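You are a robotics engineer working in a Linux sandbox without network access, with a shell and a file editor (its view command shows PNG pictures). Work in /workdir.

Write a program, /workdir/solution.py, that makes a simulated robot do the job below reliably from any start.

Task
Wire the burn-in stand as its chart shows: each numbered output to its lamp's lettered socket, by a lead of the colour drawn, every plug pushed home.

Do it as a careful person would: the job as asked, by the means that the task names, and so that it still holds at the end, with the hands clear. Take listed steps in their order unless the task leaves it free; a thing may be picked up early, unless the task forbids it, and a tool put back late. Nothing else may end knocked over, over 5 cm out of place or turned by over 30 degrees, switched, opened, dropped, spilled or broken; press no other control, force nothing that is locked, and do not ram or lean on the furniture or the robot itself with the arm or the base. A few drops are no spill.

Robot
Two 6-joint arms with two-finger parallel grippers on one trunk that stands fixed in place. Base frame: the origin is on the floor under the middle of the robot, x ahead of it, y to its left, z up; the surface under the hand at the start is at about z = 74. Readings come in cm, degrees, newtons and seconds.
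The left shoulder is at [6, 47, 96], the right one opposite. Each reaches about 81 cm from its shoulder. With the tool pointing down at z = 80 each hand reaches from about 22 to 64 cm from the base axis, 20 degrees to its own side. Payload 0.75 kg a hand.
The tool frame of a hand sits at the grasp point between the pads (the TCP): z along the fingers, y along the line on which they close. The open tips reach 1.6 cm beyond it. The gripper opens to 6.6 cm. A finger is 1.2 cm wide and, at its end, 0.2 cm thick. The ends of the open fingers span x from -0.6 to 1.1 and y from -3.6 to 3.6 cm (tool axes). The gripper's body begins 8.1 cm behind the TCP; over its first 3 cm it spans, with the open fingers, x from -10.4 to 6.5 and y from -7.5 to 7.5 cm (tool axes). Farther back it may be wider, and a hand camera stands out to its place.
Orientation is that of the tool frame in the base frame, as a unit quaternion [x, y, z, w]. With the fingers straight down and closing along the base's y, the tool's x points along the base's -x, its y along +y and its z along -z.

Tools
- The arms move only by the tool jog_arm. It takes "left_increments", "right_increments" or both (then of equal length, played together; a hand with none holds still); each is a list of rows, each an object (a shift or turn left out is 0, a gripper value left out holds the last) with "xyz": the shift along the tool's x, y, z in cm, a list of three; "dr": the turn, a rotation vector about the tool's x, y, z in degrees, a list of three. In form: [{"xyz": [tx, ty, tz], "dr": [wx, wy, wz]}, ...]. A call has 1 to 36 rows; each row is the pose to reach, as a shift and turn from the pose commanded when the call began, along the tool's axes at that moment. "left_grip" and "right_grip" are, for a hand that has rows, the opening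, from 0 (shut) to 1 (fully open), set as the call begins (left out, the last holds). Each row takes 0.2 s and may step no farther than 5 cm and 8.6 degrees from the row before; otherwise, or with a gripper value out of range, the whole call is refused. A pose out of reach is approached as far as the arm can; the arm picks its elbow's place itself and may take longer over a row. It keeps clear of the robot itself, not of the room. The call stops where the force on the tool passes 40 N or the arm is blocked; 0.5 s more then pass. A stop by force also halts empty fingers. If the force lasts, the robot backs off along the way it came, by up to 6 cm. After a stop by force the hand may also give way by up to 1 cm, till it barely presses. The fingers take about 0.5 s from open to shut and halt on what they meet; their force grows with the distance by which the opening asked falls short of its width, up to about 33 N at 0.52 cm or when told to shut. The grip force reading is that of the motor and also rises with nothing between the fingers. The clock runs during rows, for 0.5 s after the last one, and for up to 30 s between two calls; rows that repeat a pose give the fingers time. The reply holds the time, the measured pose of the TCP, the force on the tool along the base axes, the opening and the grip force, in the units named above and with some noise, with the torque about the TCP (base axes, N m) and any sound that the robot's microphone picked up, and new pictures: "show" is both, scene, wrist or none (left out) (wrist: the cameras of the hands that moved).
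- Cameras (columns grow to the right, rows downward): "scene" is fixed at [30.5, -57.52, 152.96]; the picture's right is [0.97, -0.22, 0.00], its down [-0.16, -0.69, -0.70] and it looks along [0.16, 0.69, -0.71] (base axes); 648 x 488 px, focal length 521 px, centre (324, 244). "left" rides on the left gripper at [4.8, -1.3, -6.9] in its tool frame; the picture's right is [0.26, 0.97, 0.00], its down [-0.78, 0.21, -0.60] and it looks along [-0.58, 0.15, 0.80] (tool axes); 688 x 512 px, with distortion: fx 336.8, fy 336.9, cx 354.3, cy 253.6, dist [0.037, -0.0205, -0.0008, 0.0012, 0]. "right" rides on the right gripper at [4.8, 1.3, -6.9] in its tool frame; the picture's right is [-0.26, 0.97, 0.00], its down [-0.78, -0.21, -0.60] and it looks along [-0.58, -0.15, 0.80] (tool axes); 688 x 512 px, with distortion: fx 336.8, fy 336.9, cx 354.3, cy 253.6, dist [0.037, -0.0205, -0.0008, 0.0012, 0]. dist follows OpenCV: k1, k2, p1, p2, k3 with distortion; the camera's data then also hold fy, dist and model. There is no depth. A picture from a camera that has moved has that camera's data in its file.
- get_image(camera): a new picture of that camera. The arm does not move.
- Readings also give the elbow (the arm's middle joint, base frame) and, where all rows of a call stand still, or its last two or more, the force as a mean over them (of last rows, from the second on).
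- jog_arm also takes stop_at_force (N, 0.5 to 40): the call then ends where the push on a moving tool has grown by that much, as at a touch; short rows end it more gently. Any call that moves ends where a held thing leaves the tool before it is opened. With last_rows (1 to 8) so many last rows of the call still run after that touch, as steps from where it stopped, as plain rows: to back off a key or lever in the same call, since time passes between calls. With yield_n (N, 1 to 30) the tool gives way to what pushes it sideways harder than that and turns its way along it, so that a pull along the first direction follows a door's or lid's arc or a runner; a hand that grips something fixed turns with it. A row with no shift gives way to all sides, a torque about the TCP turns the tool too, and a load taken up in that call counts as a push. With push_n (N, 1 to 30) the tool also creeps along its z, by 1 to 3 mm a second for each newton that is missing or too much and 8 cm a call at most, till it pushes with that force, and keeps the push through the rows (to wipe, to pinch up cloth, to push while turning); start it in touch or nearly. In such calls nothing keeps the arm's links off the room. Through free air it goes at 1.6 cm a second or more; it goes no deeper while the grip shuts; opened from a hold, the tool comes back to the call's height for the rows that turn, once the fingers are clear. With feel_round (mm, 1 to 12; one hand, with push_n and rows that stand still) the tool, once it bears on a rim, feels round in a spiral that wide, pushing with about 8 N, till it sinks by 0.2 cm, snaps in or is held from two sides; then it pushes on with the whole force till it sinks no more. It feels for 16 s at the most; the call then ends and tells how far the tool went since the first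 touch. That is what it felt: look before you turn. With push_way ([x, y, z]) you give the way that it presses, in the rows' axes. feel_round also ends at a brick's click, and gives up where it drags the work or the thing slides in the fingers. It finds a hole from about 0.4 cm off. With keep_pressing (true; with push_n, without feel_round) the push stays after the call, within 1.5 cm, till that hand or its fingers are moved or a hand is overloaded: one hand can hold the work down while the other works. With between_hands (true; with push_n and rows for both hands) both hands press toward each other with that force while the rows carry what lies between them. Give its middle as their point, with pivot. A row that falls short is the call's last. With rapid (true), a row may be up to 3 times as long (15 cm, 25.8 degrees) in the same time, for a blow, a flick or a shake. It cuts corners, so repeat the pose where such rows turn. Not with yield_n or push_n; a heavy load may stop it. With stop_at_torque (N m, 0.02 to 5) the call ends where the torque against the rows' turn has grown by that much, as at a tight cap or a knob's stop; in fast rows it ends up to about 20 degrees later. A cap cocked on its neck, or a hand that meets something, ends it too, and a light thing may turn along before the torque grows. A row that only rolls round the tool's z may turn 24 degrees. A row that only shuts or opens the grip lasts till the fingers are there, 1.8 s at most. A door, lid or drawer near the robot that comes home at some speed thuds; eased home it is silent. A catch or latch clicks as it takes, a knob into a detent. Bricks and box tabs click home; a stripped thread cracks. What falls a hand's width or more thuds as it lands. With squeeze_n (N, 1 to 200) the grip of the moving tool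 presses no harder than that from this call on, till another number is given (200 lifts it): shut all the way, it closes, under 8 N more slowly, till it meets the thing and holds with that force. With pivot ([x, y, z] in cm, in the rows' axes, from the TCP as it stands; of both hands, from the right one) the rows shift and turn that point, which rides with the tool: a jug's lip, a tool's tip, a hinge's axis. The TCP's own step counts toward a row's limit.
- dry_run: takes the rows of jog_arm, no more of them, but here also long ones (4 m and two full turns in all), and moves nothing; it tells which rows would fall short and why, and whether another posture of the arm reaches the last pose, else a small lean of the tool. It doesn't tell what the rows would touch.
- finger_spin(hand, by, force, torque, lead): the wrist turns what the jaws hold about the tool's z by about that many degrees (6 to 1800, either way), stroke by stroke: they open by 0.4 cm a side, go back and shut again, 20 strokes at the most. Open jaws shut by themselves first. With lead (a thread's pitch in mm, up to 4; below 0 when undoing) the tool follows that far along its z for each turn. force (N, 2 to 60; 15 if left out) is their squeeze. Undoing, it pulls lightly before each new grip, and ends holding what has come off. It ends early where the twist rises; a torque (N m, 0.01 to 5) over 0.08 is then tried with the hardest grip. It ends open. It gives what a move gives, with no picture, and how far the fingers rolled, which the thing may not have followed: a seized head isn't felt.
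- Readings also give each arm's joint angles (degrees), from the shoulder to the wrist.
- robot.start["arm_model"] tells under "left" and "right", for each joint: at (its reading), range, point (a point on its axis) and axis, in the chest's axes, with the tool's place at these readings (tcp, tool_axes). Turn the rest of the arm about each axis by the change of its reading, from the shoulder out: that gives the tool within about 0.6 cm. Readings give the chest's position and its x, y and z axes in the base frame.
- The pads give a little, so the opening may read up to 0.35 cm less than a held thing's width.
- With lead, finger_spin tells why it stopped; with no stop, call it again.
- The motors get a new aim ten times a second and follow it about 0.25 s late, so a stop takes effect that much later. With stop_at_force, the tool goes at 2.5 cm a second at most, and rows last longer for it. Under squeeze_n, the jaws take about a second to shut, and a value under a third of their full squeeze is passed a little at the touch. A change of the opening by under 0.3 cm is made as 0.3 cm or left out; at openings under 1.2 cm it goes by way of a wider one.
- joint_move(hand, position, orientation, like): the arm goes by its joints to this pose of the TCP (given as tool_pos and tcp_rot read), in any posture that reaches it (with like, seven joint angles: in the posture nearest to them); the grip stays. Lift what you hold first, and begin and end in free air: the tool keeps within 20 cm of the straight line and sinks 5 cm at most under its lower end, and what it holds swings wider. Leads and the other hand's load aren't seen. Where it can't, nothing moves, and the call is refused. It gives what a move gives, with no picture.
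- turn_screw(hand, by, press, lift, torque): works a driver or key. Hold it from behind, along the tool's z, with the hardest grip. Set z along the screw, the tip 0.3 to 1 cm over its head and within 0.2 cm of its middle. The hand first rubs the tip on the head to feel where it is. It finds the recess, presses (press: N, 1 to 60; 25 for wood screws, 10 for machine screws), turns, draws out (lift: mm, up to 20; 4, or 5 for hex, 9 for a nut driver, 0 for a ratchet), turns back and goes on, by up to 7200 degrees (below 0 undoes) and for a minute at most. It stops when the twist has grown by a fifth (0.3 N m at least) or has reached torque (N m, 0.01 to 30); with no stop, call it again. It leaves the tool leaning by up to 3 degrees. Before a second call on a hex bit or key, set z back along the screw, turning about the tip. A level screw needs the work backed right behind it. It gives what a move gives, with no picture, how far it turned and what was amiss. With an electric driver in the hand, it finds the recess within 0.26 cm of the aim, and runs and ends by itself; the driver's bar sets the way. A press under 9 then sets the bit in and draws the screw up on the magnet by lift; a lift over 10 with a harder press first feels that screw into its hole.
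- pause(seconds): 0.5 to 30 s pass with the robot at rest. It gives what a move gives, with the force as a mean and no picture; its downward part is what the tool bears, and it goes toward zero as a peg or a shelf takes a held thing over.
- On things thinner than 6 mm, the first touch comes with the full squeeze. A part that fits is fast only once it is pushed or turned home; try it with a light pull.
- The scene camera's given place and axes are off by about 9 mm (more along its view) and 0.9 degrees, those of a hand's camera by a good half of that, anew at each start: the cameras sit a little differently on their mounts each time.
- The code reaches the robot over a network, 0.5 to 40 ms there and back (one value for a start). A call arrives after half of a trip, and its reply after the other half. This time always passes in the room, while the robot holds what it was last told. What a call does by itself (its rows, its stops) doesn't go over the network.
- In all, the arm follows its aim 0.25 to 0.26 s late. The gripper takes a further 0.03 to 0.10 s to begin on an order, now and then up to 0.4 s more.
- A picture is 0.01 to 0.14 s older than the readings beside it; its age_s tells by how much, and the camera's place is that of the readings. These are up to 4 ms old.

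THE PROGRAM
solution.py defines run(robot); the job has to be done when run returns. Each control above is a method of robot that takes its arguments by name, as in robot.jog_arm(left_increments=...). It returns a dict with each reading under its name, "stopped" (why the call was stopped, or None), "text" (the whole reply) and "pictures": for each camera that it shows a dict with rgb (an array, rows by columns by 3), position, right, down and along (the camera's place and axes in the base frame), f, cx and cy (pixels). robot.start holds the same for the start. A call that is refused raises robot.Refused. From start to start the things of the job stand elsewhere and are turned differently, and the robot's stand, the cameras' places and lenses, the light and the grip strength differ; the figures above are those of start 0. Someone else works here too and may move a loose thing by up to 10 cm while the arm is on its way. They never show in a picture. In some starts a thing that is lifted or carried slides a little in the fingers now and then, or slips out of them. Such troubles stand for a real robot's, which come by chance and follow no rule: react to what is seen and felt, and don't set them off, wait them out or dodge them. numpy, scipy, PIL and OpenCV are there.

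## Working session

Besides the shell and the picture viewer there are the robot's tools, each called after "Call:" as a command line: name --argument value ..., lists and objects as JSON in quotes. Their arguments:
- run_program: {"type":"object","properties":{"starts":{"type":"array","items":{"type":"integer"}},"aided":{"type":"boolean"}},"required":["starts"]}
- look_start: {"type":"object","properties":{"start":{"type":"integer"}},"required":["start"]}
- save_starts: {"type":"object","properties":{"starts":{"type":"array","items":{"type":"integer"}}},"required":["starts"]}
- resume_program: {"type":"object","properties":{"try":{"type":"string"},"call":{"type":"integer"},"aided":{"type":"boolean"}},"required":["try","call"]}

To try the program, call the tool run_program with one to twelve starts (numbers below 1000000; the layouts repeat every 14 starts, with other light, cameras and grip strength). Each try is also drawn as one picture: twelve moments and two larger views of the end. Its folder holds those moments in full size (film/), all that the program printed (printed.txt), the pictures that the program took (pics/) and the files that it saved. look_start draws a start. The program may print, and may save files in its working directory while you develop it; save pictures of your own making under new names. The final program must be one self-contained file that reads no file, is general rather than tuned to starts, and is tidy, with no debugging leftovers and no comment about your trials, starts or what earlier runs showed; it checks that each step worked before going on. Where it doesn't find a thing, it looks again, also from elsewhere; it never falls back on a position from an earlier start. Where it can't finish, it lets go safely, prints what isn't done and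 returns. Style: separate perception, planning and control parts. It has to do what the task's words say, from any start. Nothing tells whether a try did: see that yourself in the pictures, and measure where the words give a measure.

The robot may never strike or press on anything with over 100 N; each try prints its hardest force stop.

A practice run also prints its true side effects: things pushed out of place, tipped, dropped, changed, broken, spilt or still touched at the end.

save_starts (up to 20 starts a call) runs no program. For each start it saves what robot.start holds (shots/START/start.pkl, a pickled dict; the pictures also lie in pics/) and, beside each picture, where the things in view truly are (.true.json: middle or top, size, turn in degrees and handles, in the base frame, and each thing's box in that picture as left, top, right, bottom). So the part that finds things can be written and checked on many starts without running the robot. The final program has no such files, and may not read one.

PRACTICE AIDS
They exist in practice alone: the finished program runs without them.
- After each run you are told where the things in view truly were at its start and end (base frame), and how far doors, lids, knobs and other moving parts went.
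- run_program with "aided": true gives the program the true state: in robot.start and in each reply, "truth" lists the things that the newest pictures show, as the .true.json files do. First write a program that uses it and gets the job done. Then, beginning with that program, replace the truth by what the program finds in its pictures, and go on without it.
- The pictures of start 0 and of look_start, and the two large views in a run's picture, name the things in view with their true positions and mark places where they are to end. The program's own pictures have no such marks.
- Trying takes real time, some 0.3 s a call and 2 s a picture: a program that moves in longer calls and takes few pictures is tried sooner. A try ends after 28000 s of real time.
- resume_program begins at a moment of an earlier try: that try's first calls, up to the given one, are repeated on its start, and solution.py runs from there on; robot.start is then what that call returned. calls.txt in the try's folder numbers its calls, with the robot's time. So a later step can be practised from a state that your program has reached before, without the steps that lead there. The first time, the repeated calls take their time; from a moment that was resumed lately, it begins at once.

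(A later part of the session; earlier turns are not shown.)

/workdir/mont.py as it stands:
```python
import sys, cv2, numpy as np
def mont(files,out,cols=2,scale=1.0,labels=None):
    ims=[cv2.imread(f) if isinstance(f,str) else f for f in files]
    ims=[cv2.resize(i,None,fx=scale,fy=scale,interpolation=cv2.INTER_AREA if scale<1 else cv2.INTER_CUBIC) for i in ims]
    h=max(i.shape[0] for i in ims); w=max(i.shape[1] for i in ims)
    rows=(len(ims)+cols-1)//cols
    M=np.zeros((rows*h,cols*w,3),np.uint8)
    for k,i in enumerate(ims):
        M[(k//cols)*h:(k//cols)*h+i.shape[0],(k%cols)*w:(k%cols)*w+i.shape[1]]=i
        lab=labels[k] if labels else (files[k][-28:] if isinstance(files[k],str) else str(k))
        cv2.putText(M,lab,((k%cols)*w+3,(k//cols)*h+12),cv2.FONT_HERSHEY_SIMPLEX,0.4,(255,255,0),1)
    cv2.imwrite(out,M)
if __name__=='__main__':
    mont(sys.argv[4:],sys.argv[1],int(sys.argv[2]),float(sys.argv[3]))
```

```bash
cd /workdir && ls && cat src/a_geom.py
```

```text
an1.py
an10.py
an2.py
an3.py
an4.py
an5.py
an6.py
an7.py
an8.py
an9.py
base.py
exp1.py
exp2.py
exp3.py
exp4.py
exp5.py
lib.py
mont.py
pics
runs
shots
solution.py
src
start0
tmp
tools.py
"""Wires the burn-in stand as its chart shows.

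Units are cm, degrees and newtons; poses are 4 x 4 matrices in the base frame.
The file has five parts: geometry, perception, planning, control and the job.
"""
import itertools

import cv2
import numpy as np
from scipy import ndimage
from scipy.optimize import least_squares
from scipy.spatial.transform import Rotation

SIDES = {"left": 1, "right": -1}

# The stand, in its own frame: x into the sockets, y to the left, z up, origin amid the outputs.
COLUMNS = 8
COLUMN_PITCH = 9.0
ROW_STEP = np.array([6.0, 0.0, 5.8])
OUTPUT_HEIGHT = 2.8
SOCKET_BORE = 0.7

# Corners of a finger's end in the tool frame, y counted from the inner face.
FINGER_CORNERS = np.array([[0.92, -0.03, 1.6], [-0.13, -0.03, 1.6]])
FULL_OPENING = 6.6


# ---------------------------------------------------------------- geometry

def unit(v):
    v = np.asarray(v, float)
    return v / np.linalg.norm(v, axis=-1, keepdims=True)


def turn(rotvec):
    """Rotation matrix of a rotation vector in degrees."""
    return cv2.Rodrigues(np.radians(np.asarray(rotvec, float)))[0]


def rotvec(matrix):
    return Rotation.from_matrix(matrix[:3, :3]).as_rotvec(degrees=True)


def pose(rotation=np.eye(3), position=(0, 0, 0)):
    frame = np.eye(4)
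    frame[:3, :3], frame[:3, 3] = rotation, position
    return frame


def inverse(frame):
    return pose(frame[:3, :3].T, -frame[:3, :3].T @ frame[:3, 3])


def apply(frame, points):
    return np.asarray(points, float) @ frame[:3, :3].T + frame[:3, 3]


def shifted(frame, shift):
    return pose(frame[:3, :3], frame[:3, 3] + shift)


def difference(target, frame):
    """Shift and turn (base axes) that take frame to target."""
    return np.r_[target[:3, 3] - frame[:3, 3], rotvec(target[:3, :3] @ frame[:3, :3].T)]


def moved(frame, step):
    return pose(turn(step[3:]) @ frame[:3, :3], frame[:3, 3] + step[:3])


def orthonormal(matrix):
    u, _, vt = np.linalg.svd(matrix)
    return u @ vt


def wrap(angle):
    return (angle + 180.0) % 360.0 - 180.0


def heading_of(direction):
    return np.degrees(np.arctan2(direction[1], direction[0]))


def hand_rotation(heading, lean):
    """Fingers down, then leaned forward by lean and turned to the heading."""
    return turn([0, 0, heading]) @ turn([0, -lean, 0]) @ np.diag([-1.0, 1.0, -1.0])


def socket_point(row, column):
    """Mouth of a socket in the stand's frame; row 0 holds the outputs, row 1 the lamps' sockets."""
    return row * ROW_STEP + np.array([0.0, ((COLUMNS - 1) / 2 - column) * COLUMN_PITCH, 0.0])


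class Chain:
    """Forward and inverse kinematics of one arm."""

    def __init__(self, model, chest):
        self.used = [j for j, axis in enumerate(model["axis"]) if np.any(axis)]
        self.at = np.array(model["at"], float)[self.used]
        self.limits = np.array(model["range"], float)[self.used]
        self.axes = unit(np.array(model["axis"])[self.used]) @ chest[:3, :3].T
        self.points = apply(chest, np.array(model["point"])[self.used])
        self.tool = chest @ pose(orthonormal(np.array(model["tool_axes"]).T), model["tcp"])

    def forward(self, angles):
        """The tool's pose, and each joint's axis and a point on it."""
        rotation, shift = np.eye(3), np.zeros(3)
        axes, points = np.empty((6, 3)), np.empty((6, 3))
        for j in range(6):
            axes[j], points[j] = rotation @ self.axes[j], rotation @ self.points[j] + shift
            rotation = rotation @ turn(self.axes[j] * (angles[j] - self.at[j]))
            shift = points[j] - rotation @ self.points[j]
        return pose(rotation, shift) @ self.tool, axes, points

    def jacobian(self, angles):
        tool, axes, points = self.forward(angles)
        return tool, np.vstack([np.radians(np.cross(axes, tool[:3, 3] - points)).T, axes.T])

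    def solve(self, target, seed):
        """Joint angles near seed that reach the target, or None."""
        angles = np.array(seed, float)
        for _ in range(60):
            tool, jacobian = self.jacobian(angles)
            error = difference(target, tool)
            if np.abs(error).max() < 2e-3:
                return angles
            step = np.linalg.solve(jacobian.T @ jacobian + 1e-6 * np.eye(6), jacobian.T @ error)
            angles += step * min(1.0, 20.0 / np.abs(step).max())
        return None

    def margin(self, angles):
        """Degrees left to the nearest joint limit."""
        return min((angles - self.limits[:, 0]).min(), (self.limits[:, 1] - angles).min())


class Camera:
    """One picture with its lens and its pose (x right, y down, z along)."""

    def __init__(self, picture):
        self.rgb = np.asarray(picture["rgb"])
        self.matrix = np.array([[picture["f"], 0, picture["cx"]],
                                [0, picture.get("fy", picture["f"]), picture["cy"]], [0, 0, 1.0]])
        self.distortion = np.array(picture.get("dist", np.zeros(5)), float)
        axes = np.column_stack([picture["right"], picture["down"], picture["along"]])
        self.read_pose = pose(orthonormal(axes), picture["position"])
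        self.pose = self.read_pose

    def pixels(self, local):
        """Pixels of points in the camera's frame; points out of the lens's field give NaN."""
        depth = np.where(local[..., 2] > 0.5, local[..., 2], np.nan)
        x, y = local[..., 0] / depth, local[..., 1] / depth
        k1, k2, p1, p2, k3 = self.distortion
        r2 = x * x + y * y
        gain = np.where(r2 < 2.4, 1 + r2 * (k1 + r2 * (k2 + r2 * k3)), np.nan)
        u = x * gain + 2 * p1 * x * y + p2 * (r2 + 2 * x * x)
        v = y * gain + p1 * (r2 + 2 * y * y) + 2 * p2 * x * y
        return np.stack([u * self.matrix[0, 0] + self.matrix[0, 2],
                         v * self.matrix[1, 1] + self.matrix[1, 2]], -1)

    def project(self, points):
        return self.pixels(apply(inverse(self.pose), points))

    def local_rays(self, pixels):
        flat = cv2.undistortPoints(np.array(pixels, float).reshape(-1, 1, 2), self.matrix, self.distortion)
        return np.column_stack([flat[:, 0], np.ones(len(flat))])

    def rays(self, pixels):
        return self.local_rays(pixels) @ self.pose[:3, :3].T

    def sample(self, image, points, outside=0):
        """Values of an image of this camera at a grid of points in space."""
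        at = np.nan_to_num(self.project(points), nan=-9.0).astype(np.float32)
        return cv2.remap(image, at[..., 0], at[..., 1], cv2.INTER_LINEAR, borderValue=outside)
```

```bash
cd /workdir && cat src/b_calib.py
```

```text
# ---------------------------------------------------------------- perception: stand and calibration

def find_dots(rgb):
    """Dark round spots on a light ground: rows of column, row and half-length in pixels."""
    grey = rgb.astype(np.float32).mean(2)
    disc = cv2.getStructuringElement(cv2.MORPH_ELLIPSE, (33, 33))
    ground = cv2.morphologyEx(cv2.GaussianBlur(grey, (0, 0), 0.7), cv2.MORPH_CLOSE, disc)
    dark = (grey < 0.62 * ground) & (ground > 45)
    count, labels, stats, _ = cv2.connectedComponentsWithStats(dark.astype(np.uint8))
    dots = []
    for label in range(1, count):
        x, y, w, h, area = stats[label]
        inside = min(x, y) >= 3 and x + w + 3 <= grey.shape[1] and y + h + 3 <= grey.shape[0]
        if area < 5 or max(w, h) > 40 or not inside:
            continue
        window = np.s_[y - 2:y + h + 2, x - 2:x + w + 2]
        spot = labels[window] == label
        spread = np.linalg.eigvalsh(np.cov(np.nonzero(spot), bias=True) + np.eye(2) / 12)
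        if area < 0.95 * 4 * np.pi * np.sqrt(spread.prod()) or spread[1] > 5 * spread[0]:
            continue
        weight = np.clip(0.85 - grey[window] / ground[window], 0, 1) * ndimage.binary_dilation(spot, np.ones((3, 3)))
        row, column = ndimage.center_of_mass(weight)
        dots.append((x - 2 + column, y - 2 + row, 2 * np.sqrt(spread[1])))
    return np.array(dots).reshape(-1, 3)


def match_dots(camera, dots, points, slack):
    """Pairs points with dots, for a camera whose aim may be off by slack degrees.

    Returns the indices of the points, their pixels and the camera pose that fits them, or None.
    """
    if len(dots) < 3:
        return None
    local = apply(inverse(camera.pose), points)
    expected, seen = unit(local), unit(camera.local_rays(dots[:, :2]))
    bore = 2 * dots[None, :, 2] * local[:, 2:] / camera.matrix[0, 0]
    near = expected @ seen.T > np.cos(np.radians(slack))
    pairs = np.argwhere(near & (np.abs(bore / SOCKET_BORE - 1.1) < 0.4))
    best_score, best = 0.0, []
    for (i, j), (k, m) in itertools.combinations(pairs, 2):
        if i == k or j == m:
            continue
        a, b = expected[[i, k]], seen[[j, m]]
        aim = orthonormal(b.T @ a + np.outer(np.cross(*b), np.cross(*a)))
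        if np.linalg.norm(rotvec(aim)) > slack:
            continue
        miss = np.degrees(np.linalg.norm(expected[pairs[:, 0]] @ aim.T - seen[pairs[:, 1]], axis=1))
        chosen = {pairs[n, 0]: n for n in np.argsort(-miss) if miss[n] < 1.5}
        score = sum(2 - miss[n] for n in chosen.values())
        if score > best_score:
            best_score, best = score, [pairs[n] for n in chosen.values()]
    while len(best) >= 3:
        index, pixels = [i for i, _ in best], dots[[j for _, j in best], :2]

        def residuals(step):
            error = camera.pixels(apply(inverse(moved(camera.pose, step)), points[index])) - pixels
            return np.r_[np.nan_to_num(error.ravel(), nan=99) / 0.08, step[:3] / (0.25 * slack), step[3:] / (0.5 * slack)]

        fit = least_squares(residuals, np.zeros(6), method="lm")
        error = 0.08 * np.linalg.norm(fit.fun[:-6].reshape(-1, 2), axis=1)
        if error.max() < 0.3 and np.abs(fit.fun[-6:]).max() < 2.5:
            return index, pixels, moved(camera.pose, fit.x)
        best.pop(int(error.argmax()))
    return None


def finger_edge(grey, start, end, outward, reach):
    """The straight edge of a dark finger near the line start-end, as a line in homogeneous pixels."""
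    normal = unit([start[1] - end[1], end[0] - start[0]])
    normal = normal * np.sign(normal @ outward)
    offsets = np.arange(-reach, reach + 0.1, 0.25)
    along = np.linspace(0.15, 0.85, 24)[:, None] * (end - start) + start
    grid = along[:, None] + offsets[None, :, None] * normal
    profile = ndimage.map_coordinates(grey, [grid[..., 1], grid[..., 0]], order=1, mode="nearest")
    slope = np.clip(ndimage.gaussian_filter1d(profile, 3, axis=1, order=1), 0, None)
    found = along + offsets[slope.argmax(1), None] * normal
    dx, dy, x, y = cv2.fitLine(found.astype(np.float32), cv2.DIST_L1, 0, 0.01, 0.01).ravel()
    return np.array([-dy, dx, dy * x - dx * y])


def find_finger_corners(cameras, mount, opening):
    """Pixels of the end corners of both open fingers, from pictures with changing backgrounds."""
    grey = np.max([camera.rgb for camera in cameras], 0).astype(np.float32).mean(2)
    camera = cameras[0]
    outlines = []
    for sign in (-1, 1):
        near, far = (FINGER_CORNERS + [0, opening / 2, 0]) * [1, sign, 1]
        outline = np.array([near + [0.8, sign * 1.0, -3.0], near, far, far + [-0.6, 0, -3.0]])
        outlines.append(camera.pixels(apply(inverse(mount), outline)))
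    found = []
    for outline in outlines:
        inner = outline.mean(0)
        normals = []
        for a, b in zip(outline, outline[1:]):
            normal = unit([a[1] - b[1], b[0] - a[0]])
            normals.append(normal * np.sign(normal @ (a - inner)))
        spots = np.concatenate([a + np.linspace(0.1, 0.9, 8)[:, None] * (b - a) for a, b in zip(outline, outline[1:])])
        across = np.repeat(normals, 8, axis=0)
        shifts = np.mgrid[-45:46:1.5, -45:46:1.5].reshape(2, -1).T
        sides = [ndimage.map_coordinates(grey, np.moveaxis((spots + side * across)[None] + shifts[:, None], -1, 0)[::-1],
                                         order=1, mode="nearest") for side in (3, -3)]
        outline = outline + shifts[np.mean(np.log(sides[0] + 5) - np.log(sides[1] + 5), 1).argmax()]
        lines = [finger_edge(grey, a, b, normal, 9) for a, b, normal in zip(outline, outline[1:], normals)]
        for first, second in zip(lines, lines[1:]):
            corner = np.cross(first, second)
            found.append(corner[:2] / corner[2])
    return np.array(found)


class Calibration:
    """The stand's place and each arm's joint and camera offsets, fitted to all sightings of sockets."""

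    ARM_SPREAD = np.r_[1.0, 1.0, 1.0, 3.0, 3.0, 5.0, [0.4] * 3, [0.5] * 3, [0.1] * 3]

    def __init__(self):
        self.place = None
        self.errors = {side: np.zeros(15) for side in SIDES}
        self.sightings = {side: [] for side in SIDES}
        self.fingers = {}
        self.middle = 0.0

    @staticmethod
    def stand_pose(place):
        return pose(turn([0, 0, place[3]]), place[:3])

    @property
    def stand(self):
        return self.stand_pose(self.place)

    @property
    def table(self):
        return self.place[2] - OUTPUT_HEIGHT

    def socket(self, row, column):
        return apply(self.stand, socket_point(row, column))

    def offsets(self, side):
        return self.errors[side][:6]

    @staticmethod
    def true_poses(errors, axes, points, read_poses):
        """True camera poses for a stack of readings."""
        frames = read_poses @ pose(turn(errors[9:12]), errors[6:9])
        for j in reversed(range(6)):
            joint = np.tile(np.eye(4), (len(frames), 1, 1))
            joint[:, :3, :3] = Rotation.from_rotvec(axes[:, j] * errors[j], degrees=True).as_matrix()
            joint[:, :3, 3] = points[:, j] - np.einsum("nij,nj->ni", joint[:, :3, :3], points[:, j])
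            frames = joint @ frames
        return frames

    def aim(self, view):
        """Sets the pose of a hand's picture to the best estimate."""
        view.pose = self.true_poses(self.errors[view.side], view.axes[None], view.points[None], view.read_pose[None])[0]

    def mount(self, view):
        """The true pose of a hand's camera in the tool frame."""
        return self.true_mount(self.errors[view.side], view)

    @staticmethod
    def true_mount(errors, view):
        return shifted(view.read_mount @ pose(turn(errors[9:12]), errors[6:9]), -errors[12:])

    def finger_shift(self, side):
        """Where the fingers' frame lies in the tool frame of the arm's model."""
        return pose(position=self.errors[side][12:])

    def search(self, view, table):
        """First guess of the stand's place, up to whole columns; True if the socket rows were seen."""
        dots = find_dots(view.rgb)
        lattice = np.array([socket_point(row, column) for row in (0, 1) for column in range(-6, COLUMNS + 6)])
        best = None
        for x, y in itertools.product(np.arange(44.0, 62.0, 3.0), np.arange(0.0, COLUMN_PITCH, 3.0)):
            place = np.array([x, y, table + OUTPUT_HEIGHT, 0.0])
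            match = match_dots(view, dots, lattice + place[:3], 12.0)
            if match is None or min(np.bincount(np.array(match[0]) * 2 // len(lattice), minlength=2)) < 2:
                continue
            step = difference(match[2], view.pose)
            rank = (len(match[0]), -np.linalg.norm(step[:3]))
            if best is None or rank > best[0]:
                best = rank, place - np.r_[step[:2], 0, 0]
        if best is not None and best[0][0] >= 5:
            self.place = best[1]
        return self.place is not None

    def add(self, view, slack, spare_columns=0):
        """Takes in the sockets that a picture shows; returns how many."""
        self.aim(view)
        names = [(row, column) for row in (0, 1) for column in range(-spare_columns, COLUMNS + spare_columns)]
        points = np.array([socket_point(*name) for name in names])
        match = match_dots(view, find_dots(view.rgb), apply(self.stand, points), slack)
        if match is None or (slack > 3 and len(match[0]) < 4):
            return 0
        self.sightings[view.side].append((view, np.array(names)[match[0]], match[1]))
        return len(match[0])

    def columns_seen(self):
        return sorted({int(column) for side in SIDES for _, names, _ in self.sightings[side] for _, column in names})

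    def renumber(self, first):
        """Makes the given column the stand's first."""
        self.place[:3] = apply(self.stand, [0, -first * COLUMN_PITCH, 0])
        for side in SIDES:
            for _, names, _ in self.sightings[side]:
                names[:, 1] -= first

    def solve(self):
        data = {}
        for side, sightings in self.sightings.items():
            if sightings:
                views = [view for view, _, _ in sightings]
                data[side] = (views[0], np.array([v.axes for v in views]), np.array([v.points for v in views]),
                              np.array([v.read_pose for v in views]),
                              np.concatenate([[n] * len(s[1]) for n, s in enumerate(sightings)]),
                              np.array([socket_point(*name) for s in sightings for name in s[1]]),
                              np.concatenate([s[2] for s in sightings]))
        start = np.concatenate([self.place] + [self.errors[side] for side in SIDES])

        def residuals(values):
            parts = [(values[:4] - start[:4]) / 5.0]
            for side, errors in zip(SIDES, values[4:].reshape(2, 15)):
                parts.append(errors / self.ARM_SPREAD)
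                if side not in data:
                    continue
                lens, axes, points, read_poses, which, sockets, pixels = data[side]
                frames = self.true_poses(errors, axes, points, read_poses)[which]
                offsets = apply(self.stand_pose(values[:4]), sockets) - frames[:, :3, 3]
                parts.append((lens.pixels(np.einsum("nij,ni->nj", frames[:, :3, :3], offsets)) - pixels).ravel() / 0.6)
                if side in self.fingers:
                    view, corners, seen = self.fingers[side]
                    mount = self.true_mount(errors, view)
                    parts.append((view.pixels(apply(inverse(mount), corners)) - seen).ravel() / 0.8)
            return np.nan_to_num(np.concatenate(parts), nan=99.0)

        fit = least_squares(residuals, start, loss="soft_l1", f_scale=2.0, max_nfev=30)
        self.place = fit.x[:4]
        self.errors = dict(zip(SIDES, fit.x[4:].reshape(2, 15)))
        return fit

    def add_fingers(self, views, opening):
        corners = np.concatenate([(FINGER_CORNERS + [0, opening / 2, 0]) * [1, sign, 1] for sign in (-1, 1)])
        self.fingers[views[0].side] = views[0], corners, find_finger_corners(views, views[0].read_mount, opening)


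class HandView(Camera):
    """A picture of a hand's camera, with the arm's posture when it was taken."""

    def __init__(self, reply, side, chain):
        super().__init__(reply["pictures"][side])
        self.side = side
        self.opening = reply[side + "_width"]
        _, self.axes, self.points = chain.forward(np.array(reply[side + "_joint angles"])[chain.used])
        self.read_mount = inverse(read_tool(reply, side)) @ self.read_pose


def read_tool(reply, side):
    return pose(Rotation.from_quat(reply[side + "_tcp_rot"]).as_matrix(), reply[side + "_tool_pos"])
```

```bash
cd /workdir && cat src/e_arm.py src/dev.py lib.py exp5.py && cat runs/007_start2/notes.txt
```

```text
# ---------------------------------------------------------------- control

class Arm:
    """One arm, commanded by true poses: it makes up for joint offsets and joint friction."""

    def __init__(self, robot, side, calibration):
        self.robot, self.side, self.calibration = robot, side, calibration
        chest = pose(position=np.round(robot.start["chest position"], 1))
        self.chain = Chain(robot.start["arm_model"][side], chest)
        self.play = np.array([0.28, 0.58, 0.43, 0.25, 0.15, 0.15])
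        self.droop = np.zeros(6)
        self.take(robot.start)
        self.command = self.read_angles.copy()

    def take(self, reply):
        """Reads the arm's state, refining the coarse joint readings by the finer pose reading."""
        self.reply = reply
        coarse = np.array(reply[self.side + "_joint angles"], float)[self.chain.used]
        tool, jacobian = self.chain.jacobian(coarse)
        weights = np.r_[[1 / 0.01] * 3, [1 / 0.05] * 3]
        system = np.vstack([jacobian * weights[:, None], np.eye(6) / 0.04])
        error = np.r_[difference(read_tool(reply, self.side), tool) * weights, np.zeros(6)]
        self.read_angles = coarse + np.linalg.lstsq(system, error, rcond=None)[0]

    @property
    def angles(self):
        return self.read_angles + self.calibration.offsets(self.side)

    @property
    def tool(self):
        return self.tool_at(self.angles)

    @property
    def opening(self):
        return self.reply[self.side + "_width"]

    @property
    def force(self):
        return np.array(self.reply[self.side + "_wrist_force"], float)

    def tool_at(self, angles):
        return self.chain.forward(angles)[0] @ self.calibration.finger_shift(self.side)

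    def solve(self, tool, seed):
        return self.chain.solve(tool @ inverse(self.calibration.finger_shift(self.side)), seed)

    def send(self, commands, opening=None, **options):
        """Plays joint commands, given as the motors read them, as the rows of one call."""
        origin = inverse(self.chain.forward(self.command)[0])
        steps = [origin @ self.chain.forward(command)[0] for command in commands]
        options[self.side + "_increments"] = [{"xyz": step[:3, 3].tolist(), "dr": rotvec(step).tolist()} for step in steps]
        if opening is not None:
            options[self.side + "_grip"] = float(np.clip(opening / FULL_OPENING, 0, 1))
        self.take(self.robot.jog_arm(**options))
        self.command = self.read_angles.copy() if self.reply["stopped"] else np.array(commands[-1])
        return self.reply

    def follow(self, path, hold=1, **options):
        """Goes through postures, leading each joint by its play in the way that it turns."""
        offsets = self.calibration.offsets(self.side)
        commands, previous, way = [], self.angles, np.zeros(6)
        lead = self.command - self.read_angles
        for angles in path:
            way = np.where(np.abs(angles - previous) > 0.01, np.sign(angles - previous), way)
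            commands.append(angles - offsets + np.where(way != 0, self.droop + way * self.play, lead))
            previous = angles
        commands += [commands[-1]] * hold
        before = self.read_angles
        for first in range(0, len(commands), 36):
            last = first + 36 >= len(commands)
            if self.send(commands[first:first + 36], **{k: v for k, v in options.items() if last or k != "show"})["stopped"]:
                return self.reply
        lead = self.command - self.read_angles
        turned = way * (self.read_angles - before) > 0.08
        self.droop = np.where(turned, lead - way * self.play, np.clip(self.droop, lead - self.play, lead + self.play))
        return self.reply

    def line(self, target, pace=2.5):
        """Postures along the straight way to a pose, easing in at its end; None if it can't be followed."""
        start, angles = self.tool, self.angles
        step = difference(target, start)
        count = int(np.ceil(max(np.linalg.norm(step[:3]) / pace, np.linalg.norm(step[3:]) / (2 * pace), 1)))
        shares = np.r_[np.arange(1, count) / count, 1 - np.array([0.35, 0.1, 0]) / count]
        path = []
        for share in shares:
            angles = self.solve(moved(start, step * share), angles)
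            if angles is None:
                return None
            path.append(angles)
        return path

    def move(self, target, pace=2.5, **options):
        return self.follow(self.line(target, pace), **options)

    def settle(self, target, tolerance=0.05, tries=3):
        """Creeps the last bit to a pose."""
        for _ in range(tries):
            error = difference(target, self.tool)
            if np.linalg.norm(error[:3]) < tolerance and np.linalg.norm(error[3:]) < 1.0:
                break
            goal = self.solve(target, self.angles)
            self.follow([self.angles + share * (goal - self.angles) for share in (0.5, 1.0)])

    def stay(self, rows=1, **options):
        return self.send([self.command] * rows, **options)

    def view(self):
        """The newest picture of this hand's camera."""
        view = HandView(self.reply, self.side, self.chain)
        self.calibration.aim(view)
        return view

    def look(self):
        self.stay(show="wrist")
        return self.view()


import pickle, time
class Rec:
    """records all calls"""
    def __init__(s, robot):
        s._r=robot; s.start=robot.start; s.Refused=robot.Refused; s.log=[('start',{},robot.start)]; s.t0=time.time()
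    def __getattr__(s, name):
        f=getattr(s._r,name)
        def call(**kw):
            r=f(**kw); s.log.append((name,kw,r)); return r
        return call
    def save(s):
        out=[]
        for n,kw,r in s.log:
            r=dict(r)
            out.append((n,kw,r))
        pickle.dump(out,open('log.pkl','wb'))
import sys,pickle,time,glob
for f in sorted(glob.glob('/workdir/src/[a-z]_*.py')): exec(compile(open(f).read(),f,'exec'))
from mont import mont
np.set_printoptions(precision=2,suppress=True,linewidth=190)
def load(run):
    log=pickle.load(open(f'/workdir/runs/{run}/log.pkl','rb'))
    st=log[0][2]
    ch={s:Chain(st['arm_model'][s],pose(np.eye(3),[0,0,96])) for s in SIDES}
    V=[]
    for i,(n,kw,r) in enumerate(log):
        for s in SIDES:
            if s in r.get('pictures',{}) and n!='get_image':
                v=HandView(r,s,ch[s]); v.call=i; v.reply=r; V.append(v)
    return log,ch,V

np.set_printoptions(precision=2,suppress=True,linewidth=170)
def note(*a):
    print(*a,file=NOTES,flush=True)
def survey(robot):
    global NOTES
    NOTES=open('notes.txt','w')
    C=Calibration(); arms={s:Arm(robot,s,C) for s in SIDES}
    for s,sg in SIDES.items():
        arms[s].move(pose(hand_rotation(0,20),[30,32*sg,104]),opening=6.6)
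    for s,sg in SIDES.items():
        A=arms[s]; views=[]
        for x,y,z,h,l,r in [(34,14,96,0,30,0),(38,26,92,15,25,0),(40,8,88,-20,35,0),(40,18,86,10,40,0),(40,22,82,-25,25,0),(38,10,94,10,10,0),(46,14,88,0,35,0)]:
            A.move(pose(hand_rotation(h*sg,l),[x,y*sg,z]),show='wrist')
            v=A.view(); views.append(v)
            if C.place is None: C.search(v,74)
            if C.place is not None:
                n=C.add(v,10 if len(C.sightings[s])<3 else 4,6); note(s,n)
                if n: C.solve()
        A.move(pose(hand_rotation(0,55),[34,14*sg,100]),show='wrist'); views.append(A.view())
        C.add_fingers(views,A.opening); C.solve()
        A.move(pose(hand_rotation(0,0),[32,14*sg,96]))
        for k,y in enumerate((4,14,24,34,44)):
            T=pose(hand_rotation(0,-20),[31+5*(k%2),y*sg,94])
            A.move(T,show='wrist'); note(difference(T,A.tool),A.angles)
        A.move(pose(hand_rotation(0,0),[30,40*sg,104]))
    note(C.columns_seen()); C.renumber(C.columns_seen()[0]); C.solve(); note(C.place,C.errors)
    pickle.dump((C.place,C.errors),open('cal.pkl','wb'))
    return C,arms
def run(robot):
    robot=Rec(robot)
    try: exp(robot)
    finally: robot.save()
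def exp(robot):
    C,arms=survey(robot)
    L,R=arms['left'],arms['right']
    L.move(pose(hand_rotation(0,35),[40,14,96]),opening=1.3)
    R.move(pose(hand_rotation(30,30),[30,-16,100])); R.move(pose(hand_rotation(80,55),[30,-10,100]),show='wrist')
    R.move(pose(hand_rotation(80,40),[30,-10,104]),show='wrist')
left 9
left 7
left 7
left 6
left 4
left 6
left 7
[-0.18  0.07  0.13  0.15  0.08  0.09] [53.38 39.75 55.35 16.09 96.76 53.46]
[-0.08  0.    0.18 -0.07  0.07 -0.13] [41.84 30.16 72.16 13.17 92.76 40.83]
[ 0.05 -0.   -0.18  0.22  0.19 -0.17] [ 35.86  10.7  101.74  11.76  83.84  32.99]
[ 0.15  0.09 -0.05  0.13 -0.19  0.19] [ 19.61  10.61 102.26   6.74  86.29  17.78]
[-0.05  0.04 -0.05  0.72  0.32  0.17] [  5.13  -1.71 118.17   2.36  83.14   4.1 ]
right 8
right 0
right 7
right 5
right 6
right 7
right 0
[-0.13  0.04  0.11  0.3   0.32 -0.21] [53.51 39.36 55.68 15.65 97.01 53.58]
[-0.05 -0.14  0.09 -0.07 -0.06  0.18] [41.86 30.02 72.   13.38 93.06 40.92]
[ 0.05  0.14 -0.12 -0.55  0.37 -0.06] [ 35.57  10.18 102.29  11.78  83.61  32.39]
[ 0.15 -0.03  0.19 -0.15 -0.32 -0.09] [ 19.38  10.6  102.5    6.75  86.19  17.62]
[-0.14 -0.01  0.03 -0.22  0.22 -0.15] [  5.19  -1.6  117.94   1.93  83.4    4.39]
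[0, 1, 2, 3, 4, 5, 6, 7]
[50.9   6.89 77.04  0.81] {'left': array([-1.19, -0.16,  0.17,  0.98,  0.19, -0.54, -0.3 , -0.05,  0.09,  0.21,  0.14, -0.44,  0.01,  0.02, -0.09]), 'right': array([-0.04, -0.32,  0.2 ,  2.26, -3.08, -1.28, -0.11,  0.41,  0.78,  0.01, -0.24,  0.  , -0.06,  0.07,  0.06])}
```

```bash
cd /workdir && ls runs/007_start2 runs/007_start2/pics | head -100; cat mont.py; cat exp4.py
```

```text
runs/007_start2:
cal.pkl
calls.txt
film
film.png
log.pkl
notes.txt
pics
printed.txt
solution.py

runs/007_start2/pics:
000_left.json
000_left.png
000_right.json
000_right.png
000_scene.json
000_scene.png
004_left.json
004_left.png
005_left.json
005_left.png
007_left.json
007_left.png
008_left.json
008_left.png
010_left.json
010_left.png
011_left.json
011_left.png
013_left.json
013_left.png
014_left.json
014_left.png
017_left.json
017_left.png
019_left.json
019_left.png
020_left.json
020_left.png
021_left.json
021_left.png
023_left.json
023_left.png
025_right.json
025_right.png
027_right.json
027_right.png
028_right.json
028_right.png
030_right.json
030_right.png
031_right.json
031_right.png
033_right.json
033_right.png
034_right.json
034_right.png
036_right.json
036_right.png
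039_right.json
039_right.png
040_right.json
040_right.png
041_right.json
041_right.png
043_right.json
043_right.png
044_right.json
044_right.png
050_right.json
050_right.png
051_right.json
051_right.png
import sys, cv2, numpy as np
def mont(files,out,cols=2,scale=1.0,labels=None):
    ims=[cv2.imread(f) if isinstance(f,str) else f for f in files]
    ims=[cv2.resize(i,None,fx=scale,fy=scale,interpolation=cv2.INTER_AREA if scale<1 else cv2.INTER_CUBIC) for i in ims]
    h=max(i.shape[0] for i in ims); w=max(i.shape[1] for i in ims)
    rows=(len(ims)+cols-1)//cols
    M=np.zeros((rows*h,cols*w,3),np.uint8)
    for k,i in enumerate(ims):
        M[(k//cols)*h:(k//cols)*h+i.shape[0],(k%cols)*w:(k%cols)*w+i.shape[1]]=i
        lab=labels[k] if labels else (files[k][-28:] if isinstance(files[k],str) else str(k))
        cv2.putText(M,lab,((k%cols)*w+3,(k//cols)*h+12),cv2.FONT_HERSHEY_SIMPLEX,0.4,(255,255,0),1)
    cv2.imwrite(out,M)
if __name__=='__main__':
    mont(sys.argv[4:],sys.argv[1],int(sys.argv[2]),float(sys.argv[3]))

np.set_printoptions(precision=2,suppress=True,linewidth=170)
def note(*a):
    print(*a,file=NOTES,flush=True)
def survey(robot):
    global NOTES
    NOTES=open('notes.txt','w')
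    C=Calibration(); arms={s:Arm(robot,s,C) for s in SIDES}
    for s,sg in SIDES.items():
        arms[s].move(pose(hand_rotation(0,20),[30,32*sg,104]),opening=6.6)
    for s,sg in SIDES.items():
        A=arms[s]; views=[]
        for x,y,z,h,l,r in [(34,16,96,0,30,0),(38,28,92,15,25,0),(40,8,88,-20,35,0),(40,20,86,10,40,0),(36,26,90,-25,25,0),(34,12,98,10,10,0)]:
            A.move(pose(hand_rotation(h*sg,l),[x,y*sg,z]),show='wrist')
            v=A.view(); views.append(v)
            if C.place is None: C.search(v,74)
            if C.place is not None:
                n=C.add(v,10 if len(C.sightings[s])<3 else 4,6); note(s,n)
                if n: C.solve()
        A.move(pose(hand_rotation(0,55),[34,22*sg,104]),show='wrist'); views.append(A.view())
        C.add_fingers(views,A.opening)
        A.move(pose(hand_rotation(0,30),[40,20*sg,90]))
        A.gauge_play(); note('play',A.play)
        A.move(pose(hand_rotation(0,20),[28,34*sg,104]))
    note(C.columns_seen()); C.renumber(C.columns_seen()[0]); C.solve(); note(C.place,C.errors)
    return C,arms
def run(robot):
    robot=Rec(robot)
    try: exp(robot)
    finally: robot.save()
def exp(robot):
    C,arms=survey(robot)
    A=arms['left']
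    lean=35
    def rep(tag,T=None):
        note(tag,'t',A.reply['time'],A.tool[:3,3],'err',None if T is None else difference(T,A.tool),'q',A.angles,'F',A.force,'w',A.opening,A.reply['left_grip_force'],A.reply['stopped'])
    # red plug at 39.2,21.5
    def grasp(x,y,h):
        Rh=hand_rotation(h,lean)
        tip=np.array([x,y,C.table+0.15])-turn([0,0,h])@[0.2,0,0]
        T=pose(Rh,tip-Rh@[0.92,0,1.6])
        A.move(shifted(T,[0,0,7]),opening=3.0,show='wrist'); rep('hover',shifted(T,[0,0,7]))
        A.move(shifted(T,[0,0,1.5]),show='wrist'); rep('near',shifted(T,[0,0,1.5]))
        A.move(T,pace=0.5); rep('down',T); A.settle(T); rep('settled',T)
        A.look()
        A.stay(4,opening=0,show='wrist'); rep('shut',T)
        return T
    T=grasp(39.2,21.5,0)
    A.move(shifted(T,[0,0,5]),show='both'); rep('lifted')
    plug=inverse(T)@pose(np.eye(3),[39.2+2.3,21.5,C.table+0.65])
    S=C.stand@pose(position=socket_point(0,1))
    for d in (4,1.5,0.4):
        G=S@pose(position=[-d,0,0])@inverse(plug)
        A.move(G,pace=2 if d>2 else 0.6); rep('pre',G); A.settle(G); rep('pre settled',G); A.look()
    note(len(robot.log)-1)
    way=(A.tool[:3,:3].T@C.stand[:3,0]).tolist()
    r=A.stay(5,push_n=20,push_way=way,feel_round=4,show='both'); rep('pushed',G); note(r['text'])
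    A.lag=np.zeros(6)
    A.stay(3,opening=3,show='both'); rep('opened',G)
    A.move(shifted(A.tool,[-2,0,5]),show='both'); rep('away')
    A.move(pose(hand_rotation(0,5),[32,22,96]),show='both'); note([t for t in A.reply['truth'] if 'red' in t['name']])
```

View /workdir/start0/pics/000_scene.png

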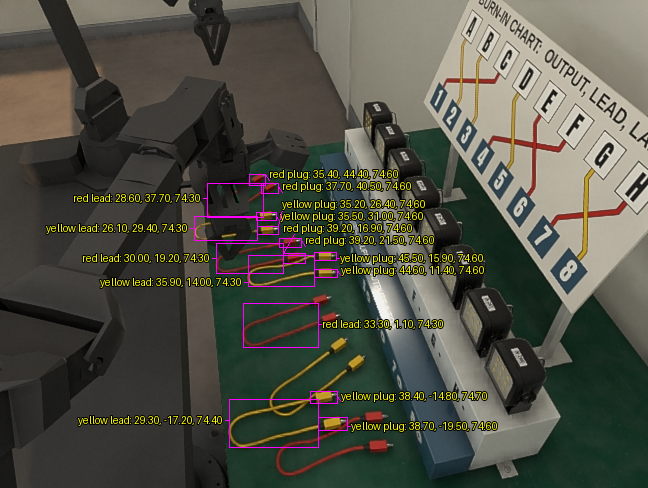

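```bash
cd /workdir && python3 mont.py tmp/m.png 3 0.66 runs/007_start2/pics/{004,005,007,008,010,011,013,014,017,019,020,021}_left.png
```

```text
(no output)
```

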